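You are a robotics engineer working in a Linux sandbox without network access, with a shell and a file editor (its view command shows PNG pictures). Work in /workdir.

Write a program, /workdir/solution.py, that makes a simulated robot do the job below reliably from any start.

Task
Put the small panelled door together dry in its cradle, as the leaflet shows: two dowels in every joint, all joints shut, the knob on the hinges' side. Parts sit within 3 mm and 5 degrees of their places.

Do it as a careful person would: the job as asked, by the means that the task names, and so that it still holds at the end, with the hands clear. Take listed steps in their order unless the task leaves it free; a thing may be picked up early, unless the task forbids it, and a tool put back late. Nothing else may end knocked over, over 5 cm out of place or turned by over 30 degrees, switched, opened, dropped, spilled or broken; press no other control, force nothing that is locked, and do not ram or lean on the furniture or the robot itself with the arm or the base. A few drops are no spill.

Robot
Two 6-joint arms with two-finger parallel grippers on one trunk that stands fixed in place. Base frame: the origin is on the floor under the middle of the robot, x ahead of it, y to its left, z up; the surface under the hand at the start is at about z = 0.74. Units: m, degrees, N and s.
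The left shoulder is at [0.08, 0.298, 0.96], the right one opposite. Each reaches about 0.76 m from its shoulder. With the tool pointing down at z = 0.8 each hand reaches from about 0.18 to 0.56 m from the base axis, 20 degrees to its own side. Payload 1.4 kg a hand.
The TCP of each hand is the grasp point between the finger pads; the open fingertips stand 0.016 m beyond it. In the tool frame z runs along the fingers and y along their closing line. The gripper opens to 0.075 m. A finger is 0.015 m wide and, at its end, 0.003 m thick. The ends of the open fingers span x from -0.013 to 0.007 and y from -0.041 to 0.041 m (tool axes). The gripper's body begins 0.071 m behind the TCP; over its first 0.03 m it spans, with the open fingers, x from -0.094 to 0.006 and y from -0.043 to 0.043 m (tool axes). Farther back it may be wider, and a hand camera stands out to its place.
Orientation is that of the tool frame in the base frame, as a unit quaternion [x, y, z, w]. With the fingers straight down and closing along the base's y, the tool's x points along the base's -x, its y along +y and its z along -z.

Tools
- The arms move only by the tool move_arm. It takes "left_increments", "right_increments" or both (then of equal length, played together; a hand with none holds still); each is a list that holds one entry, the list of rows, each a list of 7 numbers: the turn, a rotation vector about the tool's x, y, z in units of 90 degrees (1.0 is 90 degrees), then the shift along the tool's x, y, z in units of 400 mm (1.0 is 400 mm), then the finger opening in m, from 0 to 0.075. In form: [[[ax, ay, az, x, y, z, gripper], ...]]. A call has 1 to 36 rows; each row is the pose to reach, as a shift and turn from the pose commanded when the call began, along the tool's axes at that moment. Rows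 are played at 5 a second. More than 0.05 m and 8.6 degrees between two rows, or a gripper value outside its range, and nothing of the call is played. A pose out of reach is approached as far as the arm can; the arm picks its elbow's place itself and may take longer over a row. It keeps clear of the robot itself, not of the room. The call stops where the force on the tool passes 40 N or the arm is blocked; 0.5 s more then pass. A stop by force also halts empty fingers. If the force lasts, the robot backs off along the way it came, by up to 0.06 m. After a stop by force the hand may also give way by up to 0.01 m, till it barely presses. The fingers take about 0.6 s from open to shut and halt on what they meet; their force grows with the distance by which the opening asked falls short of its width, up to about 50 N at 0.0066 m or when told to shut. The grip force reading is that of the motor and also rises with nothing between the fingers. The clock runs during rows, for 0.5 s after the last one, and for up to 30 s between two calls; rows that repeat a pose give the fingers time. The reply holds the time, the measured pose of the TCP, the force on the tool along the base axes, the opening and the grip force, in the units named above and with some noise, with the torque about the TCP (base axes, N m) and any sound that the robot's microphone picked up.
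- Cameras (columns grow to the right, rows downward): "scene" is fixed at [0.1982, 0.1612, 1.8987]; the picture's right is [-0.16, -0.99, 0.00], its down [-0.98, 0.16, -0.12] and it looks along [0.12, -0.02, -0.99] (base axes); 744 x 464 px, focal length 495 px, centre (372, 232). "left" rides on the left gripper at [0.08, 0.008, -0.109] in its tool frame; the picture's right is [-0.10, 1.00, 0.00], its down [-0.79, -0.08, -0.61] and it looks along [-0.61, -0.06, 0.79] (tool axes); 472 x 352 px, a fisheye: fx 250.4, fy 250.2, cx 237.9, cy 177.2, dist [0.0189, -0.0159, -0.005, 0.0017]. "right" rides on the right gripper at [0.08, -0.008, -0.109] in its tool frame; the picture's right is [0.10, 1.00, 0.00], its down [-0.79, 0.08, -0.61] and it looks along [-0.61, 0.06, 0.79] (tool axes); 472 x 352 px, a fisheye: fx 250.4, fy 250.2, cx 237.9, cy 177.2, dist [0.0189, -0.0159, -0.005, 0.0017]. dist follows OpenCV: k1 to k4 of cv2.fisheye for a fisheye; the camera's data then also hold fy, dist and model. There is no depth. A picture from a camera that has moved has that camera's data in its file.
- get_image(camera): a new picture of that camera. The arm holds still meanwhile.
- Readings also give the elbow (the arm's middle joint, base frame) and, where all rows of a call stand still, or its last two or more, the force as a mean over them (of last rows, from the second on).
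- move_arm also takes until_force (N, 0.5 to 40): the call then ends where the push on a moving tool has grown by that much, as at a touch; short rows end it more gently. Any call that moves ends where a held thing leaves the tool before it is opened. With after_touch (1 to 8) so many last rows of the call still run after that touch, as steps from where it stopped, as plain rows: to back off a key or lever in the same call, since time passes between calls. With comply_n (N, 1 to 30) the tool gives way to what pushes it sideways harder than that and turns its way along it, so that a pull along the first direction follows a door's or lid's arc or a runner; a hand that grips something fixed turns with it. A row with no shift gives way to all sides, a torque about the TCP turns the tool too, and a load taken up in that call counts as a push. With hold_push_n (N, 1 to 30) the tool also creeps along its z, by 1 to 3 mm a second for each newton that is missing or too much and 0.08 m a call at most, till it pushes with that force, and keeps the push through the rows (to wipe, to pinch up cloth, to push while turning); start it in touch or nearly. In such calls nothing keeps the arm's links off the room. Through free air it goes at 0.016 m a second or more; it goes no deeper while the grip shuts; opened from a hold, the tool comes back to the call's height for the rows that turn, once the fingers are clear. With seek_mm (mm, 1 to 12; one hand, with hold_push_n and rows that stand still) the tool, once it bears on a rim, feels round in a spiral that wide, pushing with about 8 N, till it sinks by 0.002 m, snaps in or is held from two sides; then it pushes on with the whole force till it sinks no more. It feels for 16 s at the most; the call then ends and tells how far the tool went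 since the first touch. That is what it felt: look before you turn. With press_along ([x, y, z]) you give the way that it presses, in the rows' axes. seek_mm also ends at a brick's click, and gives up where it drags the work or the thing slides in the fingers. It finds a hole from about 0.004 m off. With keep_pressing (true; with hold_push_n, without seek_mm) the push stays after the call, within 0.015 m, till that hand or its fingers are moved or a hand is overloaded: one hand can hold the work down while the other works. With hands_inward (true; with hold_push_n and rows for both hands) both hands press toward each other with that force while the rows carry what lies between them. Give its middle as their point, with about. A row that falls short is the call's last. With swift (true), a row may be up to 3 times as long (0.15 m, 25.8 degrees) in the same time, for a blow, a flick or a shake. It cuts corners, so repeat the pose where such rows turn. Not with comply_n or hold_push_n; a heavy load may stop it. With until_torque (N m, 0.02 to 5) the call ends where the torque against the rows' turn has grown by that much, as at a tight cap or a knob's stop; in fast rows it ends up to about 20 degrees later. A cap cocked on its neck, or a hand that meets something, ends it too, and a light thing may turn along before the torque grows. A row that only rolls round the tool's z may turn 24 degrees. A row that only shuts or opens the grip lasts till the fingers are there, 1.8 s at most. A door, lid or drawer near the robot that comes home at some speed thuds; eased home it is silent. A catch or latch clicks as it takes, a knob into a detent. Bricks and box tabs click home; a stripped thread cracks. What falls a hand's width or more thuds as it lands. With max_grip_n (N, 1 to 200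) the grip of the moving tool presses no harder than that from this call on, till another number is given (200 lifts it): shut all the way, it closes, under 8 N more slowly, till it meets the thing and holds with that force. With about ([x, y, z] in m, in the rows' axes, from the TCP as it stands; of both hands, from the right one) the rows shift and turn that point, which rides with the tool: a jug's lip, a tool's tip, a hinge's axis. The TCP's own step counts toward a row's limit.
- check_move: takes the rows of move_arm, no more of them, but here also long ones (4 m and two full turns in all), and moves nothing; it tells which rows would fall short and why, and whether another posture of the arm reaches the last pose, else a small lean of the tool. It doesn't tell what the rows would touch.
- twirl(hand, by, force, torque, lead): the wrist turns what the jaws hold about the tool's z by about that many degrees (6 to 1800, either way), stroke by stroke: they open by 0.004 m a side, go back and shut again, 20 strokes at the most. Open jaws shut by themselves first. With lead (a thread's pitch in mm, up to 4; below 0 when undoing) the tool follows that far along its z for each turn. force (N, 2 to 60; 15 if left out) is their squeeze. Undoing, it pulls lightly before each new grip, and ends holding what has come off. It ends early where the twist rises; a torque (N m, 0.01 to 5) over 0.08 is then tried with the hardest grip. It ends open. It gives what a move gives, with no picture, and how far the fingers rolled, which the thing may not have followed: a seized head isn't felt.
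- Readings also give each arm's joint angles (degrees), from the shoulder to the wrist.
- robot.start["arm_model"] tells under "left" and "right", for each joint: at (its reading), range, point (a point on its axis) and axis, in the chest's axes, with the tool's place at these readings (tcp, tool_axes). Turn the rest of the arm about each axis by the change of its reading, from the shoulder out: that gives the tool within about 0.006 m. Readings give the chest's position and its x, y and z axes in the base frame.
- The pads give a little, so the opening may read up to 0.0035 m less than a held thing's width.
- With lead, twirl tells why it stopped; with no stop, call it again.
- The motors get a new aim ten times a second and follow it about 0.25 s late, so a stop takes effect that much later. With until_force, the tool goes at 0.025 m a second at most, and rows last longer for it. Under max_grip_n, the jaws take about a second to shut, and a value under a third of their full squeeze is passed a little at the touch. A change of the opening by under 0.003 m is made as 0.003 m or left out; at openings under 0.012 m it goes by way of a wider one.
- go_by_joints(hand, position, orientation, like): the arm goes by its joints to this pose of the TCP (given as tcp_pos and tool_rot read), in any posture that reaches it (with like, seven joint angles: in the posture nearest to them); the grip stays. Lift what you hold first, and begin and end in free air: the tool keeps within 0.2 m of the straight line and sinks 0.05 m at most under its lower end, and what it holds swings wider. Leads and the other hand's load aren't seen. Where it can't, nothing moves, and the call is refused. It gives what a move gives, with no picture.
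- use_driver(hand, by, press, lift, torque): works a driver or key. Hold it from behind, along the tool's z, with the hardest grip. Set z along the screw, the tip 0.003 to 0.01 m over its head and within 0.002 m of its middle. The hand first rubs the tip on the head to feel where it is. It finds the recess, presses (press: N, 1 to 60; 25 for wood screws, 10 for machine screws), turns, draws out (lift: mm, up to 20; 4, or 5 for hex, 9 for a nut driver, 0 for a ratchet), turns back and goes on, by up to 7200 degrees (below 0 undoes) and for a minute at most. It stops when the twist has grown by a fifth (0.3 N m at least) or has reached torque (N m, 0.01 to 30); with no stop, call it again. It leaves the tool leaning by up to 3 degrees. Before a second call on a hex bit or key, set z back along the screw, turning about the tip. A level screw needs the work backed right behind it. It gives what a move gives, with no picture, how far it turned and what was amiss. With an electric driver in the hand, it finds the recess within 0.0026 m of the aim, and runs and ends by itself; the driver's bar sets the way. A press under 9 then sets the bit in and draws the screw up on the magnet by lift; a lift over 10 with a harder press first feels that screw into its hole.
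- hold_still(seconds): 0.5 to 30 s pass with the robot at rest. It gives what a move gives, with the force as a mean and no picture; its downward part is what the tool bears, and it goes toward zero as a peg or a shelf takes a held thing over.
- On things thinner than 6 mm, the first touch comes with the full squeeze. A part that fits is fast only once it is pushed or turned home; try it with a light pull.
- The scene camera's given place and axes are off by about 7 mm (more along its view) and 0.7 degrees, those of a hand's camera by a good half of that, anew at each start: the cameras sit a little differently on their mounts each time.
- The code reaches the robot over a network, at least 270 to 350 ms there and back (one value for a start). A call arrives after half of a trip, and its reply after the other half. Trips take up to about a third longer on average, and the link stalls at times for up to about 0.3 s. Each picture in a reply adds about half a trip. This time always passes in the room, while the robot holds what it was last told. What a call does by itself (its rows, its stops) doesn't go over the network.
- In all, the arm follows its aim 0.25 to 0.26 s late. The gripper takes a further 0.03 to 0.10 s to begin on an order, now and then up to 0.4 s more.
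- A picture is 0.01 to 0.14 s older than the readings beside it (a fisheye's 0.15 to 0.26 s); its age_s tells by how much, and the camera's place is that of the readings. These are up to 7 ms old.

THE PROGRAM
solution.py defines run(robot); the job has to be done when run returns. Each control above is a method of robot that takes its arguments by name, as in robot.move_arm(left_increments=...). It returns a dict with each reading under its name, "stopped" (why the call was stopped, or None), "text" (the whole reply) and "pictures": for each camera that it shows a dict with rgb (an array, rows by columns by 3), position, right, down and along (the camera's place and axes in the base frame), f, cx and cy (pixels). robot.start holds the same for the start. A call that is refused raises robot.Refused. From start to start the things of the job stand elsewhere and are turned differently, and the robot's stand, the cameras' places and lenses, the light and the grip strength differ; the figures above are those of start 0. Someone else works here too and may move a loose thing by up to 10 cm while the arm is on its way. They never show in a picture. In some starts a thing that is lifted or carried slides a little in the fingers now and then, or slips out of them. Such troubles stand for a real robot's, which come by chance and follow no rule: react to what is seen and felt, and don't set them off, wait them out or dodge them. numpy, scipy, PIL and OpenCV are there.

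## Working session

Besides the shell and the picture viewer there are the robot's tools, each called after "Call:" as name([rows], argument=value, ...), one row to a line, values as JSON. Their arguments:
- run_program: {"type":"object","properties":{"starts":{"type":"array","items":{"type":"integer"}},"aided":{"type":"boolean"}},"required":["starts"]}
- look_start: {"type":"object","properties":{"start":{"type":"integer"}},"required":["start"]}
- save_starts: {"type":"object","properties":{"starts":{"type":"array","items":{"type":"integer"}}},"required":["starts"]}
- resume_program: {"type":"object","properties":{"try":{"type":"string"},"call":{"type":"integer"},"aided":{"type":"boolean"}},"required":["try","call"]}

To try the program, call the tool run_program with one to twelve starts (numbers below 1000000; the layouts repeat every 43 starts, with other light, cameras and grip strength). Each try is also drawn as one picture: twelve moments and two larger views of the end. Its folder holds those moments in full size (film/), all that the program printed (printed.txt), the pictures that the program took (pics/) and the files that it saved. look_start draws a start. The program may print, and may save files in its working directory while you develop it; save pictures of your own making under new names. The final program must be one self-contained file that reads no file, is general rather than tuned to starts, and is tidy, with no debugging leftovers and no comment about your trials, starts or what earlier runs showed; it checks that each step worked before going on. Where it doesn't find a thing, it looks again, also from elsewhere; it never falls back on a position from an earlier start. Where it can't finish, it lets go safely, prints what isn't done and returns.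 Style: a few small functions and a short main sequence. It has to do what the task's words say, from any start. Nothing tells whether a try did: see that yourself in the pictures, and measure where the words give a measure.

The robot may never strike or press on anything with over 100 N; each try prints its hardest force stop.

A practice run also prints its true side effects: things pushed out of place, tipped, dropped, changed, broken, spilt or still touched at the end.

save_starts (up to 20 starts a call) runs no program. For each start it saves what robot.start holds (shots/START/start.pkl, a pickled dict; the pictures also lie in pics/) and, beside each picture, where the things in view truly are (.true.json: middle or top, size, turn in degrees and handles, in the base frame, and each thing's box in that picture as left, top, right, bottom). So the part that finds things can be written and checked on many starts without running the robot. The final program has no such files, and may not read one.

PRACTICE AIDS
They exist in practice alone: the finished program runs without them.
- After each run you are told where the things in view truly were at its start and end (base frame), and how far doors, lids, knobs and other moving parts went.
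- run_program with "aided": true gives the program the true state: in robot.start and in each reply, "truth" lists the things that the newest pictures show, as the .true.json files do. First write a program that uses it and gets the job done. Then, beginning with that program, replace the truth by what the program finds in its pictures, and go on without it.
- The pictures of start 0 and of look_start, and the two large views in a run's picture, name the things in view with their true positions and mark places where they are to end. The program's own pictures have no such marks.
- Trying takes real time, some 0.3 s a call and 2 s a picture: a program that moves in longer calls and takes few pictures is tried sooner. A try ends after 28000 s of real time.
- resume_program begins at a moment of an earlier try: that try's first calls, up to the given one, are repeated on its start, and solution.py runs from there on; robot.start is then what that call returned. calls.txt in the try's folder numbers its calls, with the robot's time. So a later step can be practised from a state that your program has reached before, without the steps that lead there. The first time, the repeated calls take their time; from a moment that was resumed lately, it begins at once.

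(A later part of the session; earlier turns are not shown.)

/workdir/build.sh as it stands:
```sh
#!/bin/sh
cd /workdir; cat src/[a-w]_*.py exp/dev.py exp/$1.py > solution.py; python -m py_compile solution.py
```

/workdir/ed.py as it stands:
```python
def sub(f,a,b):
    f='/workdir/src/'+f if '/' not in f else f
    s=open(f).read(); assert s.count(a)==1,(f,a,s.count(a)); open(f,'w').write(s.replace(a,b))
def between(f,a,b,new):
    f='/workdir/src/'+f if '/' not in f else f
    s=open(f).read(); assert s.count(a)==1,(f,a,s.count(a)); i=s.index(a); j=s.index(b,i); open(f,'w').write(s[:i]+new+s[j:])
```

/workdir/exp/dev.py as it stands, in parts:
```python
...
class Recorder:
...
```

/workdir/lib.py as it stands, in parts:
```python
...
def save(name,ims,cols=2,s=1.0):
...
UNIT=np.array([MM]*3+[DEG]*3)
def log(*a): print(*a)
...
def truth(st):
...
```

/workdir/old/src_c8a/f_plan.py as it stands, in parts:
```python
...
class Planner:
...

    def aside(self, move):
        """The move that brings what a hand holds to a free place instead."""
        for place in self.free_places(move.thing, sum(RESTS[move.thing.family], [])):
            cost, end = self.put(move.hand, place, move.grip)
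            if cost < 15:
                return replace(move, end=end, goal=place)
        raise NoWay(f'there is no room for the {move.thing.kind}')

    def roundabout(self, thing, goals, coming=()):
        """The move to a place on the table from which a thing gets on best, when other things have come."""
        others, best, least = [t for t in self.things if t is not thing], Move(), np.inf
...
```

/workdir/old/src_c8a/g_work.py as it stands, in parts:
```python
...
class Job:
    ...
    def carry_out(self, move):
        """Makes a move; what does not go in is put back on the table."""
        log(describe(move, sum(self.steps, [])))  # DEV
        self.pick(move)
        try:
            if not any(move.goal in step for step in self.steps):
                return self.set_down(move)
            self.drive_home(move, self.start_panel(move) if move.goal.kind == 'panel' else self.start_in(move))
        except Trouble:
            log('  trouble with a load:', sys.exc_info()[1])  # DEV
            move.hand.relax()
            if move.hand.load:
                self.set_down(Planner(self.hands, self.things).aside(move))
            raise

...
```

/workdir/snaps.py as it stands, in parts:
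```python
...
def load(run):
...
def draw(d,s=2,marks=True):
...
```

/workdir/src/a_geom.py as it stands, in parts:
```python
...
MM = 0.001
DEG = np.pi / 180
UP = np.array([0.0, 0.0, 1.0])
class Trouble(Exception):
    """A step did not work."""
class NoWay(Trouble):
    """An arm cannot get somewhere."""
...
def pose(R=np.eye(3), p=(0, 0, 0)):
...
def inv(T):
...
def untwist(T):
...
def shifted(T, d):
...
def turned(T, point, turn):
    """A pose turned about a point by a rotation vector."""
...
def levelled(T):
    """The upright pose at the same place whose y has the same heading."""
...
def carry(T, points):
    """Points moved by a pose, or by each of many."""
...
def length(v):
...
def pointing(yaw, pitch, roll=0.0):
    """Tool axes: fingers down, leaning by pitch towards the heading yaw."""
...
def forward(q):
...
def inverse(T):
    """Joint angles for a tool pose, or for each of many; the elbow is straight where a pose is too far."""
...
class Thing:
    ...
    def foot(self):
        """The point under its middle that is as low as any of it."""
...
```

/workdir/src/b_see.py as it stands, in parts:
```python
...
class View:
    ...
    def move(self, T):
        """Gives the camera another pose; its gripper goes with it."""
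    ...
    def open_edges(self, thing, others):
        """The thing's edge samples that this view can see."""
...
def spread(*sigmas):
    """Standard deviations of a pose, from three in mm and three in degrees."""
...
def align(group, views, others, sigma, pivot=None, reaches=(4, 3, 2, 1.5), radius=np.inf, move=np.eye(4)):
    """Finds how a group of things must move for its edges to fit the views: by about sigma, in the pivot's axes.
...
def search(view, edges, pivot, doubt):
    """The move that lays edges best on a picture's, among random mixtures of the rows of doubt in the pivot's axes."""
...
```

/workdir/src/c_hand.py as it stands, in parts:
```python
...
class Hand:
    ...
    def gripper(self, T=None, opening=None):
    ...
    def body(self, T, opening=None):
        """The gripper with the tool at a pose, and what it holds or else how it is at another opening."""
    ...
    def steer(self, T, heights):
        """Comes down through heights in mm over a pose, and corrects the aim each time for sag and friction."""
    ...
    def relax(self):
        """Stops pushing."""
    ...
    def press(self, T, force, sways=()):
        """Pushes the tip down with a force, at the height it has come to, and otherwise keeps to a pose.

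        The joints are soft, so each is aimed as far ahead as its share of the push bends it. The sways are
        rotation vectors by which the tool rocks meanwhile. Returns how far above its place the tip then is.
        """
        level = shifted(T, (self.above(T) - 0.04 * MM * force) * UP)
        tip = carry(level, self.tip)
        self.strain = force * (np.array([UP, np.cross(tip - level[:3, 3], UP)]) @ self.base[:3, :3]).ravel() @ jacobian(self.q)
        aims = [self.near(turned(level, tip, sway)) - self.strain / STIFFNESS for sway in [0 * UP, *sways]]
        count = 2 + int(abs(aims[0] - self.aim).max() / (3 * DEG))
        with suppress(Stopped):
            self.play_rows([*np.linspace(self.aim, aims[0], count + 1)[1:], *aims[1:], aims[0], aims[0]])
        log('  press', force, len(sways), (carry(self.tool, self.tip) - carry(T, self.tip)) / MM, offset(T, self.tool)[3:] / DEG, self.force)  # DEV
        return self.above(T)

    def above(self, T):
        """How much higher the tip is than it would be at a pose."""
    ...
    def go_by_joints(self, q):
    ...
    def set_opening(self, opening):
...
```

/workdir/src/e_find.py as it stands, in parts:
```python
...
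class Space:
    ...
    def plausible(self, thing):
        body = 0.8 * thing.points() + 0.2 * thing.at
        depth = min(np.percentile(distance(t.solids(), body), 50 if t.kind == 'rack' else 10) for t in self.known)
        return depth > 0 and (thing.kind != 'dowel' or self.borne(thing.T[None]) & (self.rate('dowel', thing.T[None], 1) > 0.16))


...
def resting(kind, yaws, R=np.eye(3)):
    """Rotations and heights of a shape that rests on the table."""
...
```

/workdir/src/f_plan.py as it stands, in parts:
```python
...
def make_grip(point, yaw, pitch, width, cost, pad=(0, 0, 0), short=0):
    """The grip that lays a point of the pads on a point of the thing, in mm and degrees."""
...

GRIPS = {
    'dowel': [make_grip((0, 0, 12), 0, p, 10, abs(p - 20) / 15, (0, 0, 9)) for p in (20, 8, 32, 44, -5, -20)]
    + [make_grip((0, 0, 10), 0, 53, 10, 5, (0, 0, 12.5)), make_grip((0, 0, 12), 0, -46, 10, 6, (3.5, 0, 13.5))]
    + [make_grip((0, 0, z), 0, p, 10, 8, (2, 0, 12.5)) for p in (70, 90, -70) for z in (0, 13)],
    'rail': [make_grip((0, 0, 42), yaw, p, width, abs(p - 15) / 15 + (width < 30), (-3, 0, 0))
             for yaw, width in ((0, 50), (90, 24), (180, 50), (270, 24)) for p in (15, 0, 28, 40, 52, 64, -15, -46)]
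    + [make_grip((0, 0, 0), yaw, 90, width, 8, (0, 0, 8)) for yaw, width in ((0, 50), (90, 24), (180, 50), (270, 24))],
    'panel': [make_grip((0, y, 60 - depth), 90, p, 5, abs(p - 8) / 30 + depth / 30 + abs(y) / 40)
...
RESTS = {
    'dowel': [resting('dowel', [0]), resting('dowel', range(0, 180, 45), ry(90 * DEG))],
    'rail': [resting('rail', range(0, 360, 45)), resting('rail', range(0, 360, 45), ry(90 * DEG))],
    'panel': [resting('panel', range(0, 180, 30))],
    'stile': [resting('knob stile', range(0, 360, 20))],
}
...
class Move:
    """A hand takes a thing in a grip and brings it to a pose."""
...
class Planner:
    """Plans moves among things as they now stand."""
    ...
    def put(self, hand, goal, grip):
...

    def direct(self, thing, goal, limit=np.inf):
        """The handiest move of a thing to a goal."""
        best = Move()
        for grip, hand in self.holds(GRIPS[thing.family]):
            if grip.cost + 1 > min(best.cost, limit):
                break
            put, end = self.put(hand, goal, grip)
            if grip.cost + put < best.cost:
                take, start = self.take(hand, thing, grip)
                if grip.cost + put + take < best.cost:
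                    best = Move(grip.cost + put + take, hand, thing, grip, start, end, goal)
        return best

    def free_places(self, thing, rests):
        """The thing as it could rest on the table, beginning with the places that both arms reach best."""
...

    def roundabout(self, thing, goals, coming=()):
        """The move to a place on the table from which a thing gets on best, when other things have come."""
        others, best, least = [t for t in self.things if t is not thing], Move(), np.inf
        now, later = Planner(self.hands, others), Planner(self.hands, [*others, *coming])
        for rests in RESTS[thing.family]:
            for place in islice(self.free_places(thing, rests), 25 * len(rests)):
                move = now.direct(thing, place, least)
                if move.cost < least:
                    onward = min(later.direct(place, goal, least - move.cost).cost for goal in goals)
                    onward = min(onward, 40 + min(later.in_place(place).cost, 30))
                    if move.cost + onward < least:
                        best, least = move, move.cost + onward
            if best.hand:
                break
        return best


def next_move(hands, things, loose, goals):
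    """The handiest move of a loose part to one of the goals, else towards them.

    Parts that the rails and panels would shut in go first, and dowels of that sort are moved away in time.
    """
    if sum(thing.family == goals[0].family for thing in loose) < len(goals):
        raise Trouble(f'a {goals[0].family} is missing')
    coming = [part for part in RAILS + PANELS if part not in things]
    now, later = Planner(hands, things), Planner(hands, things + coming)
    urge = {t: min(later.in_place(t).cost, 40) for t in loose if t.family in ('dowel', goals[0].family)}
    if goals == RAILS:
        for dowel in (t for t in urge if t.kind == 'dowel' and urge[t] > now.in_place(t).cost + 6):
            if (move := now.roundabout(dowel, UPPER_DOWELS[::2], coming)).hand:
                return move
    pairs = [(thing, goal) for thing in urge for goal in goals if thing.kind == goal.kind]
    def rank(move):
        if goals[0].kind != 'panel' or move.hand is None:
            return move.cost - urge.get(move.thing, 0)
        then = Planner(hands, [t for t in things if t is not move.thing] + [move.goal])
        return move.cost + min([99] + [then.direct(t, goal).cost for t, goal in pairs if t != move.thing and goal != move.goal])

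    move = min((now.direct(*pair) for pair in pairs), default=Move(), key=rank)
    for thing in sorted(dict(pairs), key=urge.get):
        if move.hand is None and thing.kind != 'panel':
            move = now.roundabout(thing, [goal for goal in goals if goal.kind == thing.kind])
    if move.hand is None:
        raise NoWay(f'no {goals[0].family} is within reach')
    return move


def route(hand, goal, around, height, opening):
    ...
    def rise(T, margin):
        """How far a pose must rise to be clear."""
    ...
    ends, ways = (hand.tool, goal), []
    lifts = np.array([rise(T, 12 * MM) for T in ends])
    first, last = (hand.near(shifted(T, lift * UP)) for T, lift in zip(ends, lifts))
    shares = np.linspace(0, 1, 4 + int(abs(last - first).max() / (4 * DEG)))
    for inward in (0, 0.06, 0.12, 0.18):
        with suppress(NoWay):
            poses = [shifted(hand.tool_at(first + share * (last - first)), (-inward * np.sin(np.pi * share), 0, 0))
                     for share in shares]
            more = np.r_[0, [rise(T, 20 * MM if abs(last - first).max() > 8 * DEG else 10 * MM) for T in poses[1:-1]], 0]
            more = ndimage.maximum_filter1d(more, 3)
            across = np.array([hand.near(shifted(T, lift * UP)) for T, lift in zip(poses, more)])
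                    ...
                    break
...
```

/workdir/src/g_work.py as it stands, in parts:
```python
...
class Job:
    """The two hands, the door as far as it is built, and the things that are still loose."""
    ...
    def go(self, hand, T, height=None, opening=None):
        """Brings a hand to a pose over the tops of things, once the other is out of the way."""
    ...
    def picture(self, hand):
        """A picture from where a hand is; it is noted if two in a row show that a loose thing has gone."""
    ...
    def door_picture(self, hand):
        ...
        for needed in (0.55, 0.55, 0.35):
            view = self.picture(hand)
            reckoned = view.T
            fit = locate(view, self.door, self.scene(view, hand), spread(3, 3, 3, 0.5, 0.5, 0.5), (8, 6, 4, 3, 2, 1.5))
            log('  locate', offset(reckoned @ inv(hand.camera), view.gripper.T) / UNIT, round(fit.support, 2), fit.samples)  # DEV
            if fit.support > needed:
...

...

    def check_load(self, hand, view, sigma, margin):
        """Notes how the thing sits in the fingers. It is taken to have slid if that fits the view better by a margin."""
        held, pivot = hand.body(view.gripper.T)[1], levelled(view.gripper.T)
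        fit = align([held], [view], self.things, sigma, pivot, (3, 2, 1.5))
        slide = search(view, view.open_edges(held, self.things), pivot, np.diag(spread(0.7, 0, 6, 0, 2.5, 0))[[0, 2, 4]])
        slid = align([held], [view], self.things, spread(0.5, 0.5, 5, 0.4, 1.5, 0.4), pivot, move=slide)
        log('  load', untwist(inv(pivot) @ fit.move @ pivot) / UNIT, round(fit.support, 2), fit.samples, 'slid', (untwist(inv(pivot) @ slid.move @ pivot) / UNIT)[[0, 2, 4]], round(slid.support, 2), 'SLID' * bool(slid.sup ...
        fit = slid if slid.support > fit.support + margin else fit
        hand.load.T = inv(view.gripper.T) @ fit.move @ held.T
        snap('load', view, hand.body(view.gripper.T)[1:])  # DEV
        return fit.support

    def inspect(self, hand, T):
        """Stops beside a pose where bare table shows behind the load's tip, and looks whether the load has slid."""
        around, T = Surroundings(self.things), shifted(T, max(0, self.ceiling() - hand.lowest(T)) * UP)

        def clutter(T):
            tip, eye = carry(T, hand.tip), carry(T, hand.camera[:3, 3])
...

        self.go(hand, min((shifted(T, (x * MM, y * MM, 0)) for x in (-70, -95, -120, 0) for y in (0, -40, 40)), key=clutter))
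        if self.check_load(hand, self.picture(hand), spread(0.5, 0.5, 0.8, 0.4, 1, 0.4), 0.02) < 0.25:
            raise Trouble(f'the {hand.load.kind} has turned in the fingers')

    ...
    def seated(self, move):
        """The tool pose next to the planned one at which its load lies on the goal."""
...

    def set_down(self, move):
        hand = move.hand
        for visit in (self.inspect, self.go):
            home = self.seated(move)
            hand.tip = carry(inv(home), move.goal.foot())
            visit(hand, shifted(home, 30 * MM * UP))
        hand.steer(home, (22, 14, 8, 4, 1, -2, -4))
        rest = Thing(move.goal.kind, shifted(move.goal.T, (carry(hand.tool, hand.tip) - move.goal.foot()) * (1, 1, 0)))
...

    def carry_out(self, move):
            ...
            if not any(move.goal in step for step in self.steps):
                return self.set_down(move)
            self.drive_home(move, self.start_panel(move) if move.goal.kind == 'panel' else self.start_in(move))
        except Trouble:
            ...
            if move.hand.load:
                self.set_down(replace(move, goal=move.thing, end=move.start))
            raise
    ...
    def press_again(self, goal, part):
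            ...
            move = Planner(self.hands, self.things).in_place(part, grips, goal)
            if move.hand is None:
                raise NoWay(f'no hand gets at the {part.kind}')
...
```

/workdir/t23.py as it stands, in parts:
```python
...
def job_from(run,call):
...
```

```bash
cd /workdir
python - <<'E'
from ed import *
g='g_work.py'
between(g,"    def check_load(self, hand, view, sigma, margin):","    def inspect",'''    def check_load(self, hand, view, sigma, margin):
        """Notes how the thing sits in the fingers. It is taken to have slid or turned if that fits better by a margin."""
        held, pads = hand.body(view.gripper.T)[1], levelled(view.gripper.T @ pose(p=(0, 0, 10 * MM)))
        fit = align([held], [view], self.things, sigma, pads, (3, 2, 1.5))
        log('  load', untwist(inv(pads) @ fit.move @ pads) / UNIT, round(fit.support, 2), fit.samples)  # DEV
        for turn, enough in ((2.5, 1), (20, 0.5)):
            if fit.support + margin < enough:
                doubt = np.diag(spread(0.7, 0, 6, 0, turn, 0))[[0, 2, 4]]
                slide = search(view, view.open_edges(held, self.things), pads, doubt)
                slid = align([held], [view], self.things, spread(0.5, 0.5, 5, 0.4, 0.6 * turn, 0.4), pads, move=slide)
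                if slid.support > fit.support + margin: log('  SLID', turn, untwist(inv(pads) @ slid.move @ pads) / UNIT, round(slid.support, 2))  # DEV
                fit = slid if slid.support > fit.support + margin else fit
        hand.load.T = inv(view.gripper.T) @ fit.move @ held.T
        snap('load', view, hand.body(view.gripper.T)[1:])  # DEV
        return fit.support > 0.45 and length(untwist(fit.move)[3:]) < 8 * DEG

''')
sub(g,"        if self.check_load(hand, self.picture(hand), spread(0.5, 0.5, 0.8, 0.4, 1, 0.4), 0.02) < 0.25:","        if not self.check_load(hand, self.picture(hand), spread(0.5, 0.5, 0.8, 0.4, 1, 0.4), 0.02):")
sub(g,"self.set_down(replace(move, goal=move.thing, end=move.start))","self.set_down(Planner(self.hands, self.things).aside(move))")
between(g,"    def set_down(self, move):","        hand.steer(home, (22",'''    def set_down(self, move):
        hand, home = move.hand, self.seated(move)
        hand.tip = carry(inv(home), move.goal.foot())
        self.go(hand, shifted(home, 30 * MM * UP))
''')
sub(g,"""                return self.set_down(move)
""","""                self.inspect(move.hand, shifted(move.end, 30 * MM * UP))
                return self.set_down(move)
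""")
f='f_plan.py'
sub(f,"    def roundabout",'''    def aside(self, move):
        """The move that brings what a hand holds back to where it was, or else to a free place."""
        grip = replace(move.grip, T=inv(move.hand.load.T))
        for place in [move.thing, *self.free_places(move.thing, sum(RESTS[move.thing.family], []))]:
            cost, end = self.put(move.hand, place, replace(grip, short=0))
            if cost < 25:
                return replace(move, end=end, goal=place)
        raise NoWay(f'there is no room for the {move.thing.kind}')

    def roundabout''')
sub(f,"    'panel': [resting('panel', range(0, 180, 30))],\n","    'panel': [],\n")
sub(f,"        if move.hand is None and thing.kind != 'panel':","        if move.hand is None:")
sub(f,"    + [make_grip((0, 0, z), 0, p, 10, 8, (2, 0, 12.5)) for p in (70, 90, -70) for z in (0, 13)],","    + [make_grip((0, 0, z), 0, p, 10, WEAK, (2, 0, 12.5)) for p, z in [(60, 16), *product((70, 90, -70), (0, 13))]],")
sub(f,"yaw, 90, width, 8, (0, 0, 8))","yaw, 90, width, WEAK, (0, 0, 8))")
sub(f,"GRIPS = {","# Grips that cost this much serve only to move things about on the table.\nWEAK = 8\nGRIPS = {")
sub(f,"later.direct(place, goal, least - move.cost).cost","later.direct(place, goal, min(least - move.cost, WEAK)).cost")
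sub(f,"    def direct(self, thing, goal, limit=np.inf):\n        \"\"\"The handiest move of a thing to a goal.\"\"\"","    def direct(self, thing, goal, limit=WEAK):\n        \"\"\"The handiest move of a thing to a goal, in a grip that costs less than a limit.\"\"\"")
sub(f,"move.cost - urge.get(move.thing, 0)","move.cost - 2 * urge.get(move.thing, 0)")
sub(f,"[rise(T, 20 * MM if abs","[rise(T, 29 * MM if abs")
sub('e_find.py',"        return depth > 0 and (thing.kind != 'dowel'","        return min(depth, body[:, 2].min() + MM) > 0 and (thing.kind != 'dowel'")
c='c_hand.py'
sub(c,"""        return self.above(T)

    def above""","""        if force and length((carry(self.tool, self.tip) - tip)[:2]) > 8.5 * MM:
            self.relax()
            raise Trouble(f'the {self.load.kind} has strayed from its place')
        return self.above(T)

    def above""")
E
python - <<'E'
from snaps import *
S=load('039_start18')
def snap(*a): pass
import lib; lib.snap=snap
from t23 import job_from
job=job_from('039_start18',897); job.loose=[t for t in job.loose if t.kind!='dowel']
h=job.hands[0]; d=S[65]; h.gap=.0084
h.load=Thing('dowel',inv(d['v'].gripper.T)@d['T'][0].T)
print(job.check_load(h,S[66]['v'],spread(0.5, 0.5, 0.8, 0.4, 1, 0.4), 0.02))
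ims=[]
for k in (66,69):
    S[k]['T']=h.body(S[k]['v'].gripper.T)[1:]; ims.append(draw(S[k],4)[330:830,720:1220])
save('m',ims,2,0.8)
E
```

```text
  load [ 0.01  0.21  0.71  0.03 -0.12  0.01] 0.19 32
  SLID 2.5 [ 0.    0.22 -2.72  0.04  0.05  0.01] 0.22
  SLID 20 [ 0.04 -0.36  3.35 -0.   77.22 -0.03] 0.37
False
```

View /workdir/v/m.png

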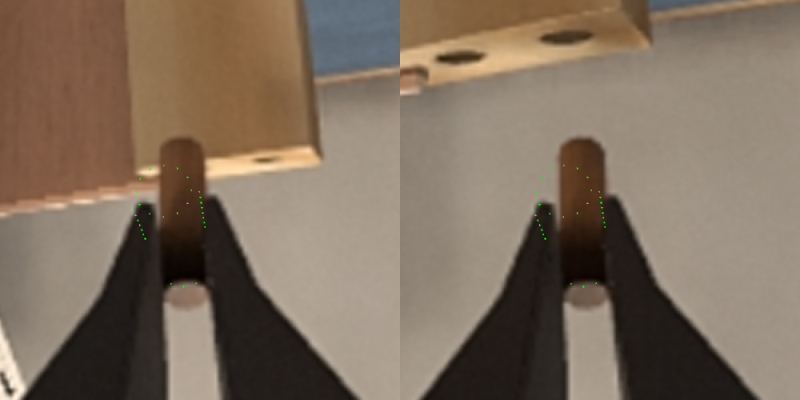

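```bash
cd /workdir && python - <<'E'
from snaps import *
S=load('039_start18')
from t23 import job_from
job=job_from('039_start18',897); job.loose=[t for t in job.loose if t.kind!='dowel']
d=S[65]; L=inv(d['v'].gripper.T)@d['T'][0].T
print(L[:3,3]/MM,L[:3,2])
ims=[]
for k in (66,69):
    v=S[k]['v']; pads=levelled(v.gripper.T@pose(p=(0,0,10*MM))); out=[]
    for turn in range(-60,61,6):
        t=Thing('dowel',turned(v.gripper.T@L,pads[:3,3],pads[:3,1]*turn*DEG))
        f=align([t],[v],job.things,spread(1.5,.5,3,.4,3,.4),pads,(6,4,3,2,1.5)); t.T=f.move@t.T
        out.append((f.support,turn,f.samples,(untwist(inv(pads)@f.move@pads)/UNIT)[[0,2,4]].round(1),t))
    for o in sorted(out,key=lambda o:-o[0])[:6]: print(k,o[:4])
    S[k]['T']=[max(out,key=lambda o:o[0])[4]]; ims.append(draw(S[k],4)[330:830,720:1220])
save('m',ims,2,0.8)
E
```

```text
[ 6.44 -0.08 18.22] [-0.8  0.  -0.6]
66 (np.float64(0.6428571428571429), -30, 28, array([  1.4,   0.1, -10.2]))
66 (np.float64(0.6296296296296297), -36, 27, array([ 0.9,  0.1, -4.6]))
66 (np.float64(0.6086956521739131), -48, 23, array([-0.3,  0.2,  6.6]))
66 (np.float64(0.6), -42, 25, array([0.2, 0.2, 1. ]))
66 (np.float64(0.4444444444444444), -54, 18, array([-0.2,  1.5,  3.1]))
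66 (np.float64(0.30737598773204916), 60, 33, array([ 0.1,  1.3, -1.4]))
69 (np.float64(0.7391304347826086), -48, 23, array([-0.3,  0.2,  6.7]))
69 (np.float64(0.68), -42, 25, array([0.2, 0.2, 1.1]))
69 (np.float64(0.6785714285714286), -30, 28, array([  1.4,   0.1, -10.2]))
69 (np.float64(0.6666666666666666), -36, 27, array([ 0.8,  0.1, -4.6]))
69 (np.float64(0.5789473684210527), -54, 19, array([-0.9, -0.1, 11.6]))
69 (np.float64(0.4838709677419355), 18, 31, array([-1.2, -2.1, -0.1]))
```

View /workdir/v/m.png

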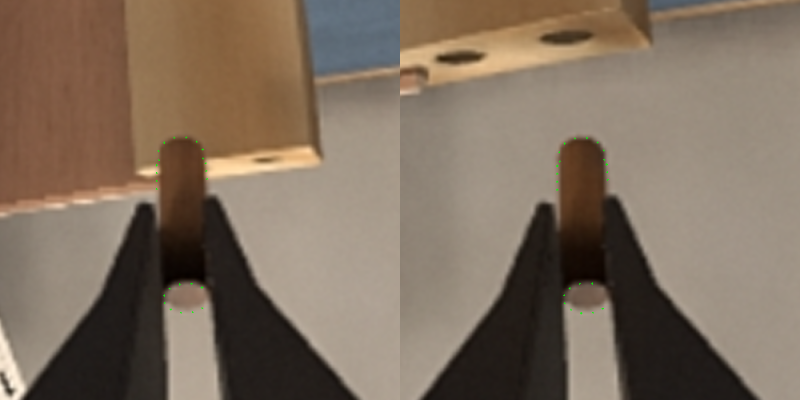

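```bash
cd /workdir && python - <<'E'
from ed import *
g='g_work.py'
between(g,"    def check_load(self, hand, view, sigma, margin):","    def inspect",'''    def check_load(self, hand, view, sigma, margin):
        """Notes how the thing sits in the fingers. It is taken to have slid if that fits the view better by a margin."""
        held, pivot = hand.body(view.gripper.T)[1], levelled(view.gripper.T)
        fit = align([held], [view], self.things, sigma, pivot, (3, 2, 1.5))
        log('  load', untwist(inv(pivot) @ fit.move @ pivot) / UNIT, round(fit.support, 2), fit.samples)  # DEV
        if fit.support + margin < 1:
            slide = search(view, view.open_edges(held, self.things), pivot, np.diag(spread(0.7, 0, 6, 0, 2.5, 0))[::2])
            slid = align([held], [view], self.things, spread(0.5, 0.5, 5, 0.4, 1.5, 0.4), pivot, move=slide)
            if slid.support > fit.support + margin: log('  SLID', untwist(inv(pivot) @ slid.move @ pivot) / UNIT, round(slid.support, 2))  # DEV
            fit = slid if slid.support > fit.support + margin else fit
        hand.load.T = inv(view.gripper.T) @ fit.move @ held.T
        snap('load', view, hand.body(view.gripper.T)[1:])  # DEV
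        return fit.support

    def note_turn(self, hand, view):
        """Finds how far the thing has turned between the fingers."""
        pads, tried = view.gripper.T @ pose(p=(0, 0, 10 * MM)), []
        for turn in range(-60, 61, 10):
            held = Thing(hand.load.kind, turned(view.gripper.T @ hand.load.T, pads[:3, 3], pads[:3, 1] * turn * DEG))
            fit = align([held], [view], self.things, spread(2, 0.5, 2, 0.4, 4, 0.4), pads, (6, 4, 3, 2, 1.5))
            tried.append((fit.support * (fit.samples > 15), inv(view.gripper.T) @ fit.move @ held.T))
        log('  TURNED', [round(s, 2) for s, _ in tried])  # DEV
        hand.load.T = max(tried, key=lambda pair: pair[0])[1]

''')
sub(g,"""        if not self.check_load(hand, self.picture(hand), spread(0.5, 0.5, 0.8, 0.4, 1, 0.4), 0.02):
""","""        view = self.picture(hand)
        if self.check_load(hand, view, spread(0.5, 0.5, 0.8, 0.4, 1, 0.4), 0.02) < 0.45:
            self.note_turn(hand, view)
""")
E
python - <<'E'
from snaps import *
S=load('039_start18')
import lib; lib.snap=lambda *a:0
from t23 import job_from
job=job_from('039_start18',897); far=job.loose[4]; job.loose.remove(far)
h=job.hands[0]; d=S[65]; h.gap=.0084
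h.load=Thing('dowel',inv(d['v'].gripper.T)@d['T'][0].T)
print(job.check_load(h,S[66]['v'],spread(0.5, 0.5, 0.8, 0.4, 1, 0.4), 0.02)); job.note_turn(h,S[66]['v']); print(h.load.T)
t0=time.time(); m=Planner(job.hands,job.things).aside(Move(0,h,far,GRIPS['dowel'][6])); print(m.goal.T,m.end,time.time()-t0)
E
(OMP_NUM_THREADS=1 python t11.py 3 9 26 32 36 38 17 41 15 24 > dry1.txt 2>&1 &  OMP_NUM_THREADS=1 python t11.py 29 35 0 18 16 2 21 23 31 42 > dry2.txt 2>&1; wait); cat dry1.txt dry2.txt | cut -c1-400
```

```text
  load [ 0.01  0.2   0.69  0.04 -0.26  0.02] 0.19 32
  SLID [ 0.    0.19 -2.89  0.03  0.04  0.02] 0.25
0.25
  TURNED [np.float64(0.5), np.float64(0.64), np.float64(0.81), np.float64(0.83), np.float64(0.25), np.float64(0.24), np.float64(0.27), np.float64(0.21), np.float64(0.18), np.float64(0.2), np.float64(0.23), np.float64(0.2), np.float64(0.28)]
[[ 0.69 -0.69 -0.24 -0.  ]
 [-0.71 -0.71  0.    0.  ]
 [-0.17  0.17 -0.97  0.02]
 [ 0.    0.    0.    1.  ]]
[[ 1.    0.    0.   -0.16]
 [ 0.    1.    0.   -0.07]
 [ 0.    0.    1.    0.02]
 [ 0.    0.    0.    1.  ]] [[-0.48  0.87  0.12 -0.16]
 [ 0.84  0.5  -0.21 -0.06]
 [-0.24  0.   -0.97  0.04]
 [ 0.    0.    0.    1.  ]] 0.08492851257324219
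 3 0.55  0.07 R6 L3 R5 L3 R3 L3 | L4 L1 ~eL1 R2 | L14(p-40d18) L11(p+32d40) | !!a dowel is missing[[-106.0, -183.0, 20.0], [137.0, -49.0, 20.0], [-200.0, -112.0, 20.0], [-4.0, -414.0, 29.0]][np.float64(-0.136), np.float64(-0.114), np.float64(-0.011), np.float64(0.011), np.float64(0.114), np.float64(0.136)] | R15(p-30d20) 14s
 9 0.55  0.17 L5 L6 R9 L3 L3 R6 | L8 L8 L5 | L11(p-40d18) L12(p+24d45) | !!a dowel is missing[[-28.0, -467.0, 20.0], [89.0, -408.0, 20.0], [-153.0, -368.0, 20.0], [-86.0, -423.0, 20.0]][np.float64(-0.136), np.float64(-0.114), np.float64(-0.011), np.float64(0.011), np.float64(0.114), np.float64(0.136)] | L8(p-30d20) 12s
26 0.55  0.12 L9 R8 L4 L5 R6 R6 | L2 L3 R3 | L12(p-40d18) L11(p+24d45) | !!a dowel is missing[[-95.0, -472.0, 20.0], [-81.0, -98.0, 20.0], [-76.0, -317.0, 20.0], [-236.0, -272.0, 20.0]][np.float64(-0.136), np.float64(-0.114), np.float64(-0.011), np.float64(0.011), np.float64(0.114), np.float64(0.136)] | L8(p+45d20) 15s
32 0.55 -0.09 R3 R6 R6 R3 L3 R5 | R5 L2 ~eL3 R1 | R19(p+32d40) R10(p+32d40) | !!a dowel is missing[[-80.0, -363.0, 20.0], [-65.0, -111.0, 5.0], [-54.0, -221.0, 20.0], [-192.0, -432.0, 20.0]][np.float64(-0.136), np.float64(-0.114), np.float64(-0.011), np.float64(0.011), np.float64(0.114), np.float64(0.136)] | R7(p-30d20) 17s
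36 0.56  0.13 L5 R9 R6 R6 L3 L4 | L3 L3 L9 | L12(p-40d18) L12(p+24d45) | !!a dowel is missing[[-95.0, -302.0, 20.0], [-75.0, -351.0, 20.0], [-178.0, 21.0, 20.0], [-75.0, -420.0, 20.0]][np.float64(-0.136), np.float64(-0.114), np.float64(-0.011), np.float64(0.011), np.float64(0.114), np.float64(0.136)] | L16(p+45d20) 10s
38 0.55  0.12 L5 R6 R6 R5 L5 L6 | L3 L1 ~eL5 L3 | L12(p-40d18) L11(p+24d45) | !!a dowel is missing[[-64.0, -494.0, 20.0], [-88.0, -297.0, 20.0], [-138.0, -459.0, 20.0], [-84.0, -402.0, 20.0]][np.float64(-0.136), np.float64(-0.114), np.float64(-0.011), np.float64(0.011), np.float64(0.114), np.float64(0.136)] | L8(p+45d20) 16s
17 0.41  0.07 R16 !!the right hand has no free way[[75.0, -38.0, 20.0], [-228.0, -349.0, 20.0], [-83.0, -343.0, 20.0], [-82.0, -183.0, 20.0], [140.0, -69.0, 20.0], [-91.0, -91.0, 20.0], [-120.0, -452.0, 20.0], [133.0, -175.0, 20.0], [10.0, -491.0, 20.0], [61.0, -112.0, 20.0]][np.float64(-0.136), np.float64(-0.114), np.float64(-0.011), np.float64(0.011), np.float64(0.114), np.float64(0.136)] | L1 L
41 0.41  0.02 R3 L9 R3 R3 R3 L3 | R1 L7 !!no rail is within reach[[-227.0, 100.0, 55.0]][np.float64(0.0)] | L4(p+16d15) L4(p+24d15) | !!a dowel is missing[[119.0, -307.0, 20.0], [82.0, -332.0, 20.0], [-74.0, -471.0, 20.0], [-122.0, -60.0, 20.0]][np.float64(-0.136), np.float64(-0.114), np.float64(-0.011), np.float64(0.011), np.float64(0.114), np.float64(0.136)] | L5(p+30d20) 42s
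Traceback (most recent call last):
  File "/workdir/t11.py", line 43, in <module>
    for st in map(int,sys.argv[1:]): dry(st)
                                     ~~~^^^^
  File "/workdir/t11.py", line 7, in dry
    bench=pose(p=(*B[st][:2,3],.74)); H=hands_for(st,bench); T=things_for(st,bench); t0=time.time()
                   ~^^^^
KeyError: 15
Traceback (most recent call last):
  File "/workdir/t11.py", line 43, in <module>
    for st in map(int,sys.argv[1:]): dry(st)
                                     ~~~^^^^
  File "/workdir/t11.py", line 7, in dry
    bench=pose(p=(*B[st][:2,3],.74)); H=hands_for(st,bench); T=things_for(st,bench); t0=time.time()
                   ~^^^^
KeyError: 29
```

```bash
cd /workdir && python - <<'E'
import json,glob,numpy as np,pickle
B=pickle.load(open('benches.pkl','rb')); print(sorted(set(range(43))-set(B)))
for st in sorted(set(range(43))-set(B)):
    for f in sorted(glob.glob(f'shots/{st}/pics/*.true.json')):
        T=json.load(open(f))['things']; print(st,f[-20:],len(T),[(t['name'][:9],t['centre']) for t in T if t['name'] in('hinge stile','knob stile') or 'crad' in t['name']])
E
ls shots | tr '\n' ' '
```

```text
[15, 24, 29, 35]
15 s/000_left.true.json 16 [('knob stil', [0.293, -0.166, 0.762])]
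15 /000_right.true.json 16 [('knob stil', [0.293, -0.166, 0.762])]
15 /000_scene.true.json 16 [('knob stil', [0.293, -0.166, 0.762])]
24 s/000_left.true.json 16 [('knob stil', [0.299, -0.092, 0.762])]
24 /000_right.true.json 16 [('knob stil', [0.299, -0.092, 0.762])]
24 /000_scene.true.json 16 [('knob stil', [0.299, -0.092, 0.762])]
29 s/000_left.true.json 16 [('knob stil', [0.245, -0.245, 0.762])]
29 /000_right.true.json 16 [('knob stil', [0.245, -0.245, 0.762])]
29 /000_scene.true.json 16 [('knob stil', [0.245, -0.245, 0.762])]
35 s/000_left.true.json 16 [('knob stil', [0.208, -0.189, 0.762])]
35 /000_right.true.json 16 [('knob stil', [0.208, -0.189, 0.762])]
35 /000_scene.true.json 16 [('knob stil', [0.208, -0.189, 0.762])]
0 1 10 11 12 13 14 15 16 17 18 19 2 20 21 22 23 24 25 26 27 28 29 3 30 31 32 33 34 35 36 37 38 39 4 40 41 42 43 44 5 6 7 8 86 9 
```

```bash
cd /workdir && python - <<'E'
from t19 import *
rows=[]
for st in range(43):
    for t in truth(st):
        c=t['centre']
        if c[0]<(0.225 if t['name']!='fluted dowel' else .2): print(st,t['name'],c,t['yaw'],'cradle',B[st][:2,3] if st in B else '')
print('far')
for st in range(43):
    for t in truth(st):
        c=np.array(t['centre']); d=min(np.hypot(c[0]-.06,c[1]-s*.3) for s in(1,-1))
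        if d>(.64 if t['name']=='fluted dowel' else .6) and t['name'] in('fluted dowel','end rail','twin-grooved rail','knob stile','plywood door panel'): print(st,t['name'],c,t['tilt'],round(d,3))
E
python - <<'E'
from lib import *
ims=[cv2.imread(f'/workdir/shots/{s}/pics/000_scene.png')[...,::-1] for s in (20,21,34,41)]
save('m',ims,2,0.9)
E
```

```text
2 knob stile [0.216, -0.142, 0.762] -93.0 cradle [0.38 0.08]
17 fluted dowel [0.181, -0.284, 0.76] -32.0 cradle [0.41 0.07]
19 knob stile [0.204, -0.232, 0.762] -81.0 cradle [0.38 0.02]
20 knob stile [0.184, -0.033, 0.762] -89.0 cradle [0.39 0.1 ]
21 knob stile [0.191, -0.199, 0.762] -91.0 cradle [0.39 0.04]
30 plywood door panel [0.22, 0.357, 0.806] -122.0 cradle [0.39 0.17]
31 end rail [0.224, 0.329, 0.795] -78.0 cradle [0.45 0.13]
34 knob stile [0.179, -0.08, 0.762] -90.0 cradle [0.39 0.11]
35 knob stile [0.208, -0.189, 0.762] -85.0 cradle 
35 plywood door panel [0.217, 0.396, 0.806] -68.0 cradle 
37 fluted dowel [0.181, -0.156, 0.76] 74.0 cradle [0.4  0.13]
41 knob stile [0.214, -0.221, 0.762] -83.0 cradle [0.41 0.02]
41 twin-grooved rail [0.182, 0.12, 0.795] -111.0 cradle [0.41 0.02]
41 end rail [0.192, 0.235, 0.795] -78.0 cradle [0.41 0.02]
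41 fluted dowel [0.182, -0.019, 0.76] 161.0 cradle [0.41 0.02]
far
3 twin-grooved rail [0.73 0.21 0.8 ] 0 0.68
3 fluted dowel [0.68 0.02 0.76] 0 0.684
7 end rail [0.64 0.12 0.8 ] 0 0.611
9 end rail [0.75 0.28 0.8 ] 0 0.694
9 end rail [0.64 0.66 0.8 ] 0 0.683
9 fluted dowel [0.67 0.02 0.76] 0 0.672
11 end rail [0.64 0.06 0.8 ] 0 0.627
12 end rail [0.62 0.57 0.8 ] 0 0.623
13 fluted dowel [0.65 0.02 0.76] 0 0.65
14 fluted dowel [0.66 0.02 0.76] 0 0.656
18 fluted dowel [0.68 0.03 0.76] 0 0.678
23 fluted dowel [0.68 0.12 0.76] 0 0.643
26 fluted dowel [ 0.67 -0.02  0.76] 0 0.669
26 fluted dowel [ 0.7  -0.19  0.76] 0 0.648
28 end rail [0.66 0.59 0.8 ] 0 0.667
28 fluted dowel [0.66 0.04 0.76] 0 0.653
32 twin-grooved rail [0.66 0.02 0.8 ] 0 0.667
32 fluted dowel [ 0.65 -0.58  0.76] 0 0.653
36 end rail [0.64 0.46 0.8 ] 0 0.606
36 end rail [0.69 0.17 0.8 ] 0 0.638
36 fluted dowel [0.67 0.02 0.76] 0 0.67
38 end rail [0.69 0.45 0.8 ] 0 0.643
38 fluted dowel [ 0.72 -0.29  0.76] 0 0.66
40 end rail [ 0.62 -0.04  0.8 ] 0 0.616
```

View /workdir/v/m.png

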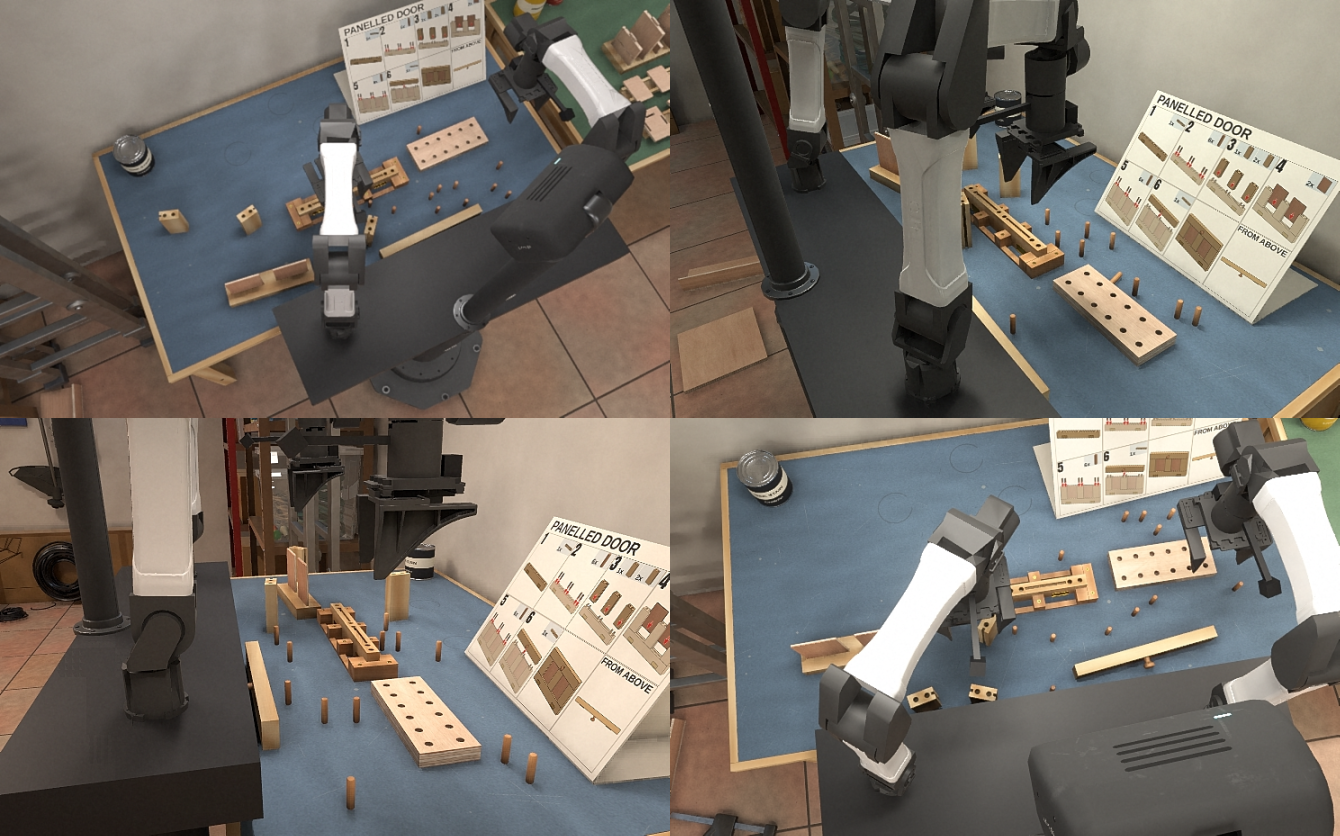

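```bash
cd /workdir && cat > exp/k1.py <<'E'

@guarded
def run(robot):
    job = Job(Recorder(robot)); h = job.hands[1]
    def tool(x, y, z, yaw, pitch, roll):
        return pose(pointing(yaw * DEG, pitch * DEG, roll * DEG), (x, y, z))
    def rows(Ts, opening):
        back = inv(h.foot @ forward(h.aim))
        return [[*map(float, r[3:] / (90 * DEG)), *map(float, r[:3] / 0.4), opening] for r in (untwist(back @ T) for T in Ts)]
    h.go_by_joints(inverse(inv(h.foot) @ tool(0.28, -0.1, 0.95, 90, 0, 0)))
    h.set_opening(0.032)
    xs = np.arange(0.25, 0.1699, -0.005)
    for yaw, z, pitch, roll in [(90, .765, 0, 0), (90, .79, 0, 0), (90, .78, 0, 10), (90, .78, 0, -10), (90, .78, 0, 20), (90, .78, 0, -20), (0, .78, 0, 0), (0, .78, -15, 0), (0, .84, 0, 0), (90, .84, 0, 0)]:
        Ts = [tool(0.28, -0.1, 0.9, yaw, pitch, roll), tool(0.28, -0.1, z, yaw, pitch, roll)] + [tool(x, -0.1, z, yaw, pitch, roll) for x in xs]
        r = job.hands[0].robot.check_move(right_increments=[rows(Ts, 0.032)])
        log(yaw, z, pitch, roll, Ts[-1][:3, 2].round(2).tolist(), r['text'][:900])
E
./build.sh k1
```

```text
(no output)
```

Call:
run_program(starts=[34])

```text
start 34: the program ran to its end; ended at 7 s after 12 calls; force stops 0; side effects: none; picture: runs/040_start34/film.png
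truly, at the start (base frame, m): knob stile middle [0.179, -0.08, 0.762], turned -90.0 degrees; end rail middle [0.538, 0.258, 0.795], turned 10.0 degrees; twin-grooved rail middle [0.363, 0.6, 0.795], turned -52.0 degrees; end rail middle [0.248, 0.25, 0.795], turned 82.0 degrees; plywood door panel middle [0.326, 0.48, 0.806], turned -86.0 degrees; plywood door panel middle [0.335, 0.36, 0.806], turned -86.0 degrees; fluted dowel middle [0.232, -0.104, 0.76], turned -15.0 degrees; fluted dowel middle [0.267, -0.371, 0.76], turned 113.0 degrees; fluted dowel middle [0.447, 0.08, 0.76], turned -45.0 degrees; fluted dowel middle [0.495, -0.373, 0.76], turned -30.0 degrees; fluted dowel middle [0.477, 0.07, 0.76], turned -54.0 degrees; fluted dowel middle [0.324, -0.183, 0.76], turned -156.0 degrees; fluted dowel middle [0.49, 0.188, 0.76], turned -123.0 degrees; fluted dowel middle [0.259, 0.064, 0.76], turned 44.0 degrees; fluted dowel middle [0.245, 0.157, 0.76], turned -80.0 degrees; fluted dowel middle [0.277, -0.175, 0.76], turned -45.0 degrees
truly, at the end (base frame, m): knob stile middle [0.179, -0.08, 0.762], turned -90.0 degrees; end rail middle [0.538, 0.258, 0.795], turned 10.0 degrees; twin-grooved rail middle [0.363, 0.6, 0.795], turned -52.0 degrees; end rail middle [0.248, 0.25, 0.795], turned 82.0 degrees; plywood door panel middle [0.326, 0.48, 0.806], turned -86.0 degrees; plywood door panel middle [0.335, 0.36, 0.806], turned -86.0 degrees; fluted dowel middle [0.232, -0.104, 0.76], turned -15.0 degrees; fluted dowel middle [0.267, -0.371, 0.76], turned 113.0 degrees; fluted dowel middle [0.447, 0.08, 0.76], turned -45.0 degrees; fluted dowel middle [0.495, -0.373, 0.76], turned -30.0 degrees; fluted dowel middle [0.477, 0.07, 0.76], turned -54.0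 degrees; fluted dowel middle [0.324, -0.183, 0.76], turned -156.0 degrees; fluted dowel middle [0.49, 0.188, 0.76], turned -123.0 degrees; fluted dowel middle [0.259, 0.064, 0.76], turned 44.0 degrees; fluted dowel middle [0.245, 0.157, 0.76], turned -80.0 degrees; fluted dowel middle [0.277, -0.175, 0.76], turned -45.0 degrees
```

```bash
cd /workdir && cut -c1-700 runs/040_start34/log.txt | grep -v '!!'
```

```text
90 0.765 0 0 [0.0, 0.0, -1.0] right hand would fall short: row 13, 14, 15, 16, 17, 18, 19 (row 13: the arm would meet the robot's body; short by 0.007 m and 0.0 degrees; no clear posture reaches the last pose from here)
90 0.79 0 0 [0.0, 0.0, -1.0] right hand would fall short: row 13, 14, 15, 16, 17, 18, 19 (row 13: the arm would meet the robot's body; short by 0.007 m and 0.0 degrees; no clear posture reaches the last pose from here)
90 0.78 0 10 [-0.17, 0.0, -0.98] right hand would fall short: row 15, 16, 17, 18, 19 (row 15: the arm would meet the robot's body; short by 0.005 m and 0.0 degrees; no clear posture reaches the last pose from here)
90 0.78 0 -10 [0.17, -0.0, -0.98] right hand would fall short: row 10, 11, 12, 13, 14, 15, 16, 17, 18, 19 (row 10: the arm would meet the robot's body; short by 0.007 m and 0.0 degrees; no clear posture reaches the last pose from here)
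90 0.78 0 20 [-0.34, 0.0, -0.94] right hand would fall short: row 17, 18, 19 (row 17: the arm would meet the robot's body; short by 0.006 m and 0.0 degrees; no clear posture reaches the last pose from here)
90 0.78 0 -20 [0.34, -0.0, -0.94] right hand would fall short: row 7, 8, 9, 10, 11, 12, 13, 14, 15, 16, 17, 18, 19 (row 7: the arm would meet the robot's body; short by 0.004 m and 0.0 degrees; no clear posture reaches the last pose from here)
0 0.78 0 0 [0.0, 0.0, -1.0] every row is in reach
0 0.78 -15 0 [-0.26, 0.0, -0.97] every row is in reach
0 0.84 0 0 [0.0, 0.0, -1.0] every row is in reach
90 0.84 0 0 [0.0, 0.0, -1.0] right hand would fall short: row 16, 17, 18, 19 (row 16: the arm would meet the robot's body; short by 0.004 m and 0.0 degrees; no clear posture reaches the last pose from here)
```

```bash
cd /workdir && python - <<'E'
from lib import *
c=json.load(open('shots/34/pics/000_scene.json')); print(c)
im=cv2.imread('shots/34/pics/000_scene.png')[...,::-1]
P,R=np.array(c['position']),np.array([c['right'],c['down'],c['along']])
def pr(p):
    l=R@(np.array(p)-P); return l[:2]/l[2]*c['f']+(c['cx'],c['cy'])
g=(255*(im/255.)**.6).astype(np.uint8); s=3
g=cv2.resize(g,None,fx=s,fy=s,interpolation=cv2.INTER_CUBIC)
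for p in product((-.06,.165),(-.45,-.4,.45),(.77,.79,.81,.848)):
    cv2.circle(g,tuple((pr(p)*s).astype(int)),3,(0,255,0),-1)
for p in product((.178,.202),(-.23,.07),(.74,.785)):
    cv2.circle(g,tuple((pr(p)*s).astype(int)),3,(255,0,0),-1)
save('m',[g[400:,:1200]],1)
E
```

```text
{'position': [0.132, -0.8654, 1.1454], 'right': [0.9757, -0.2192, 0.0], 'down': [-0.073, -0.3248, -0.943], 'along': [0.2067, 0.92, -0.3329], 'f': 591.8, 'cx': 372.0, 'cy': 232.0, 'age_s': 0.046}
```

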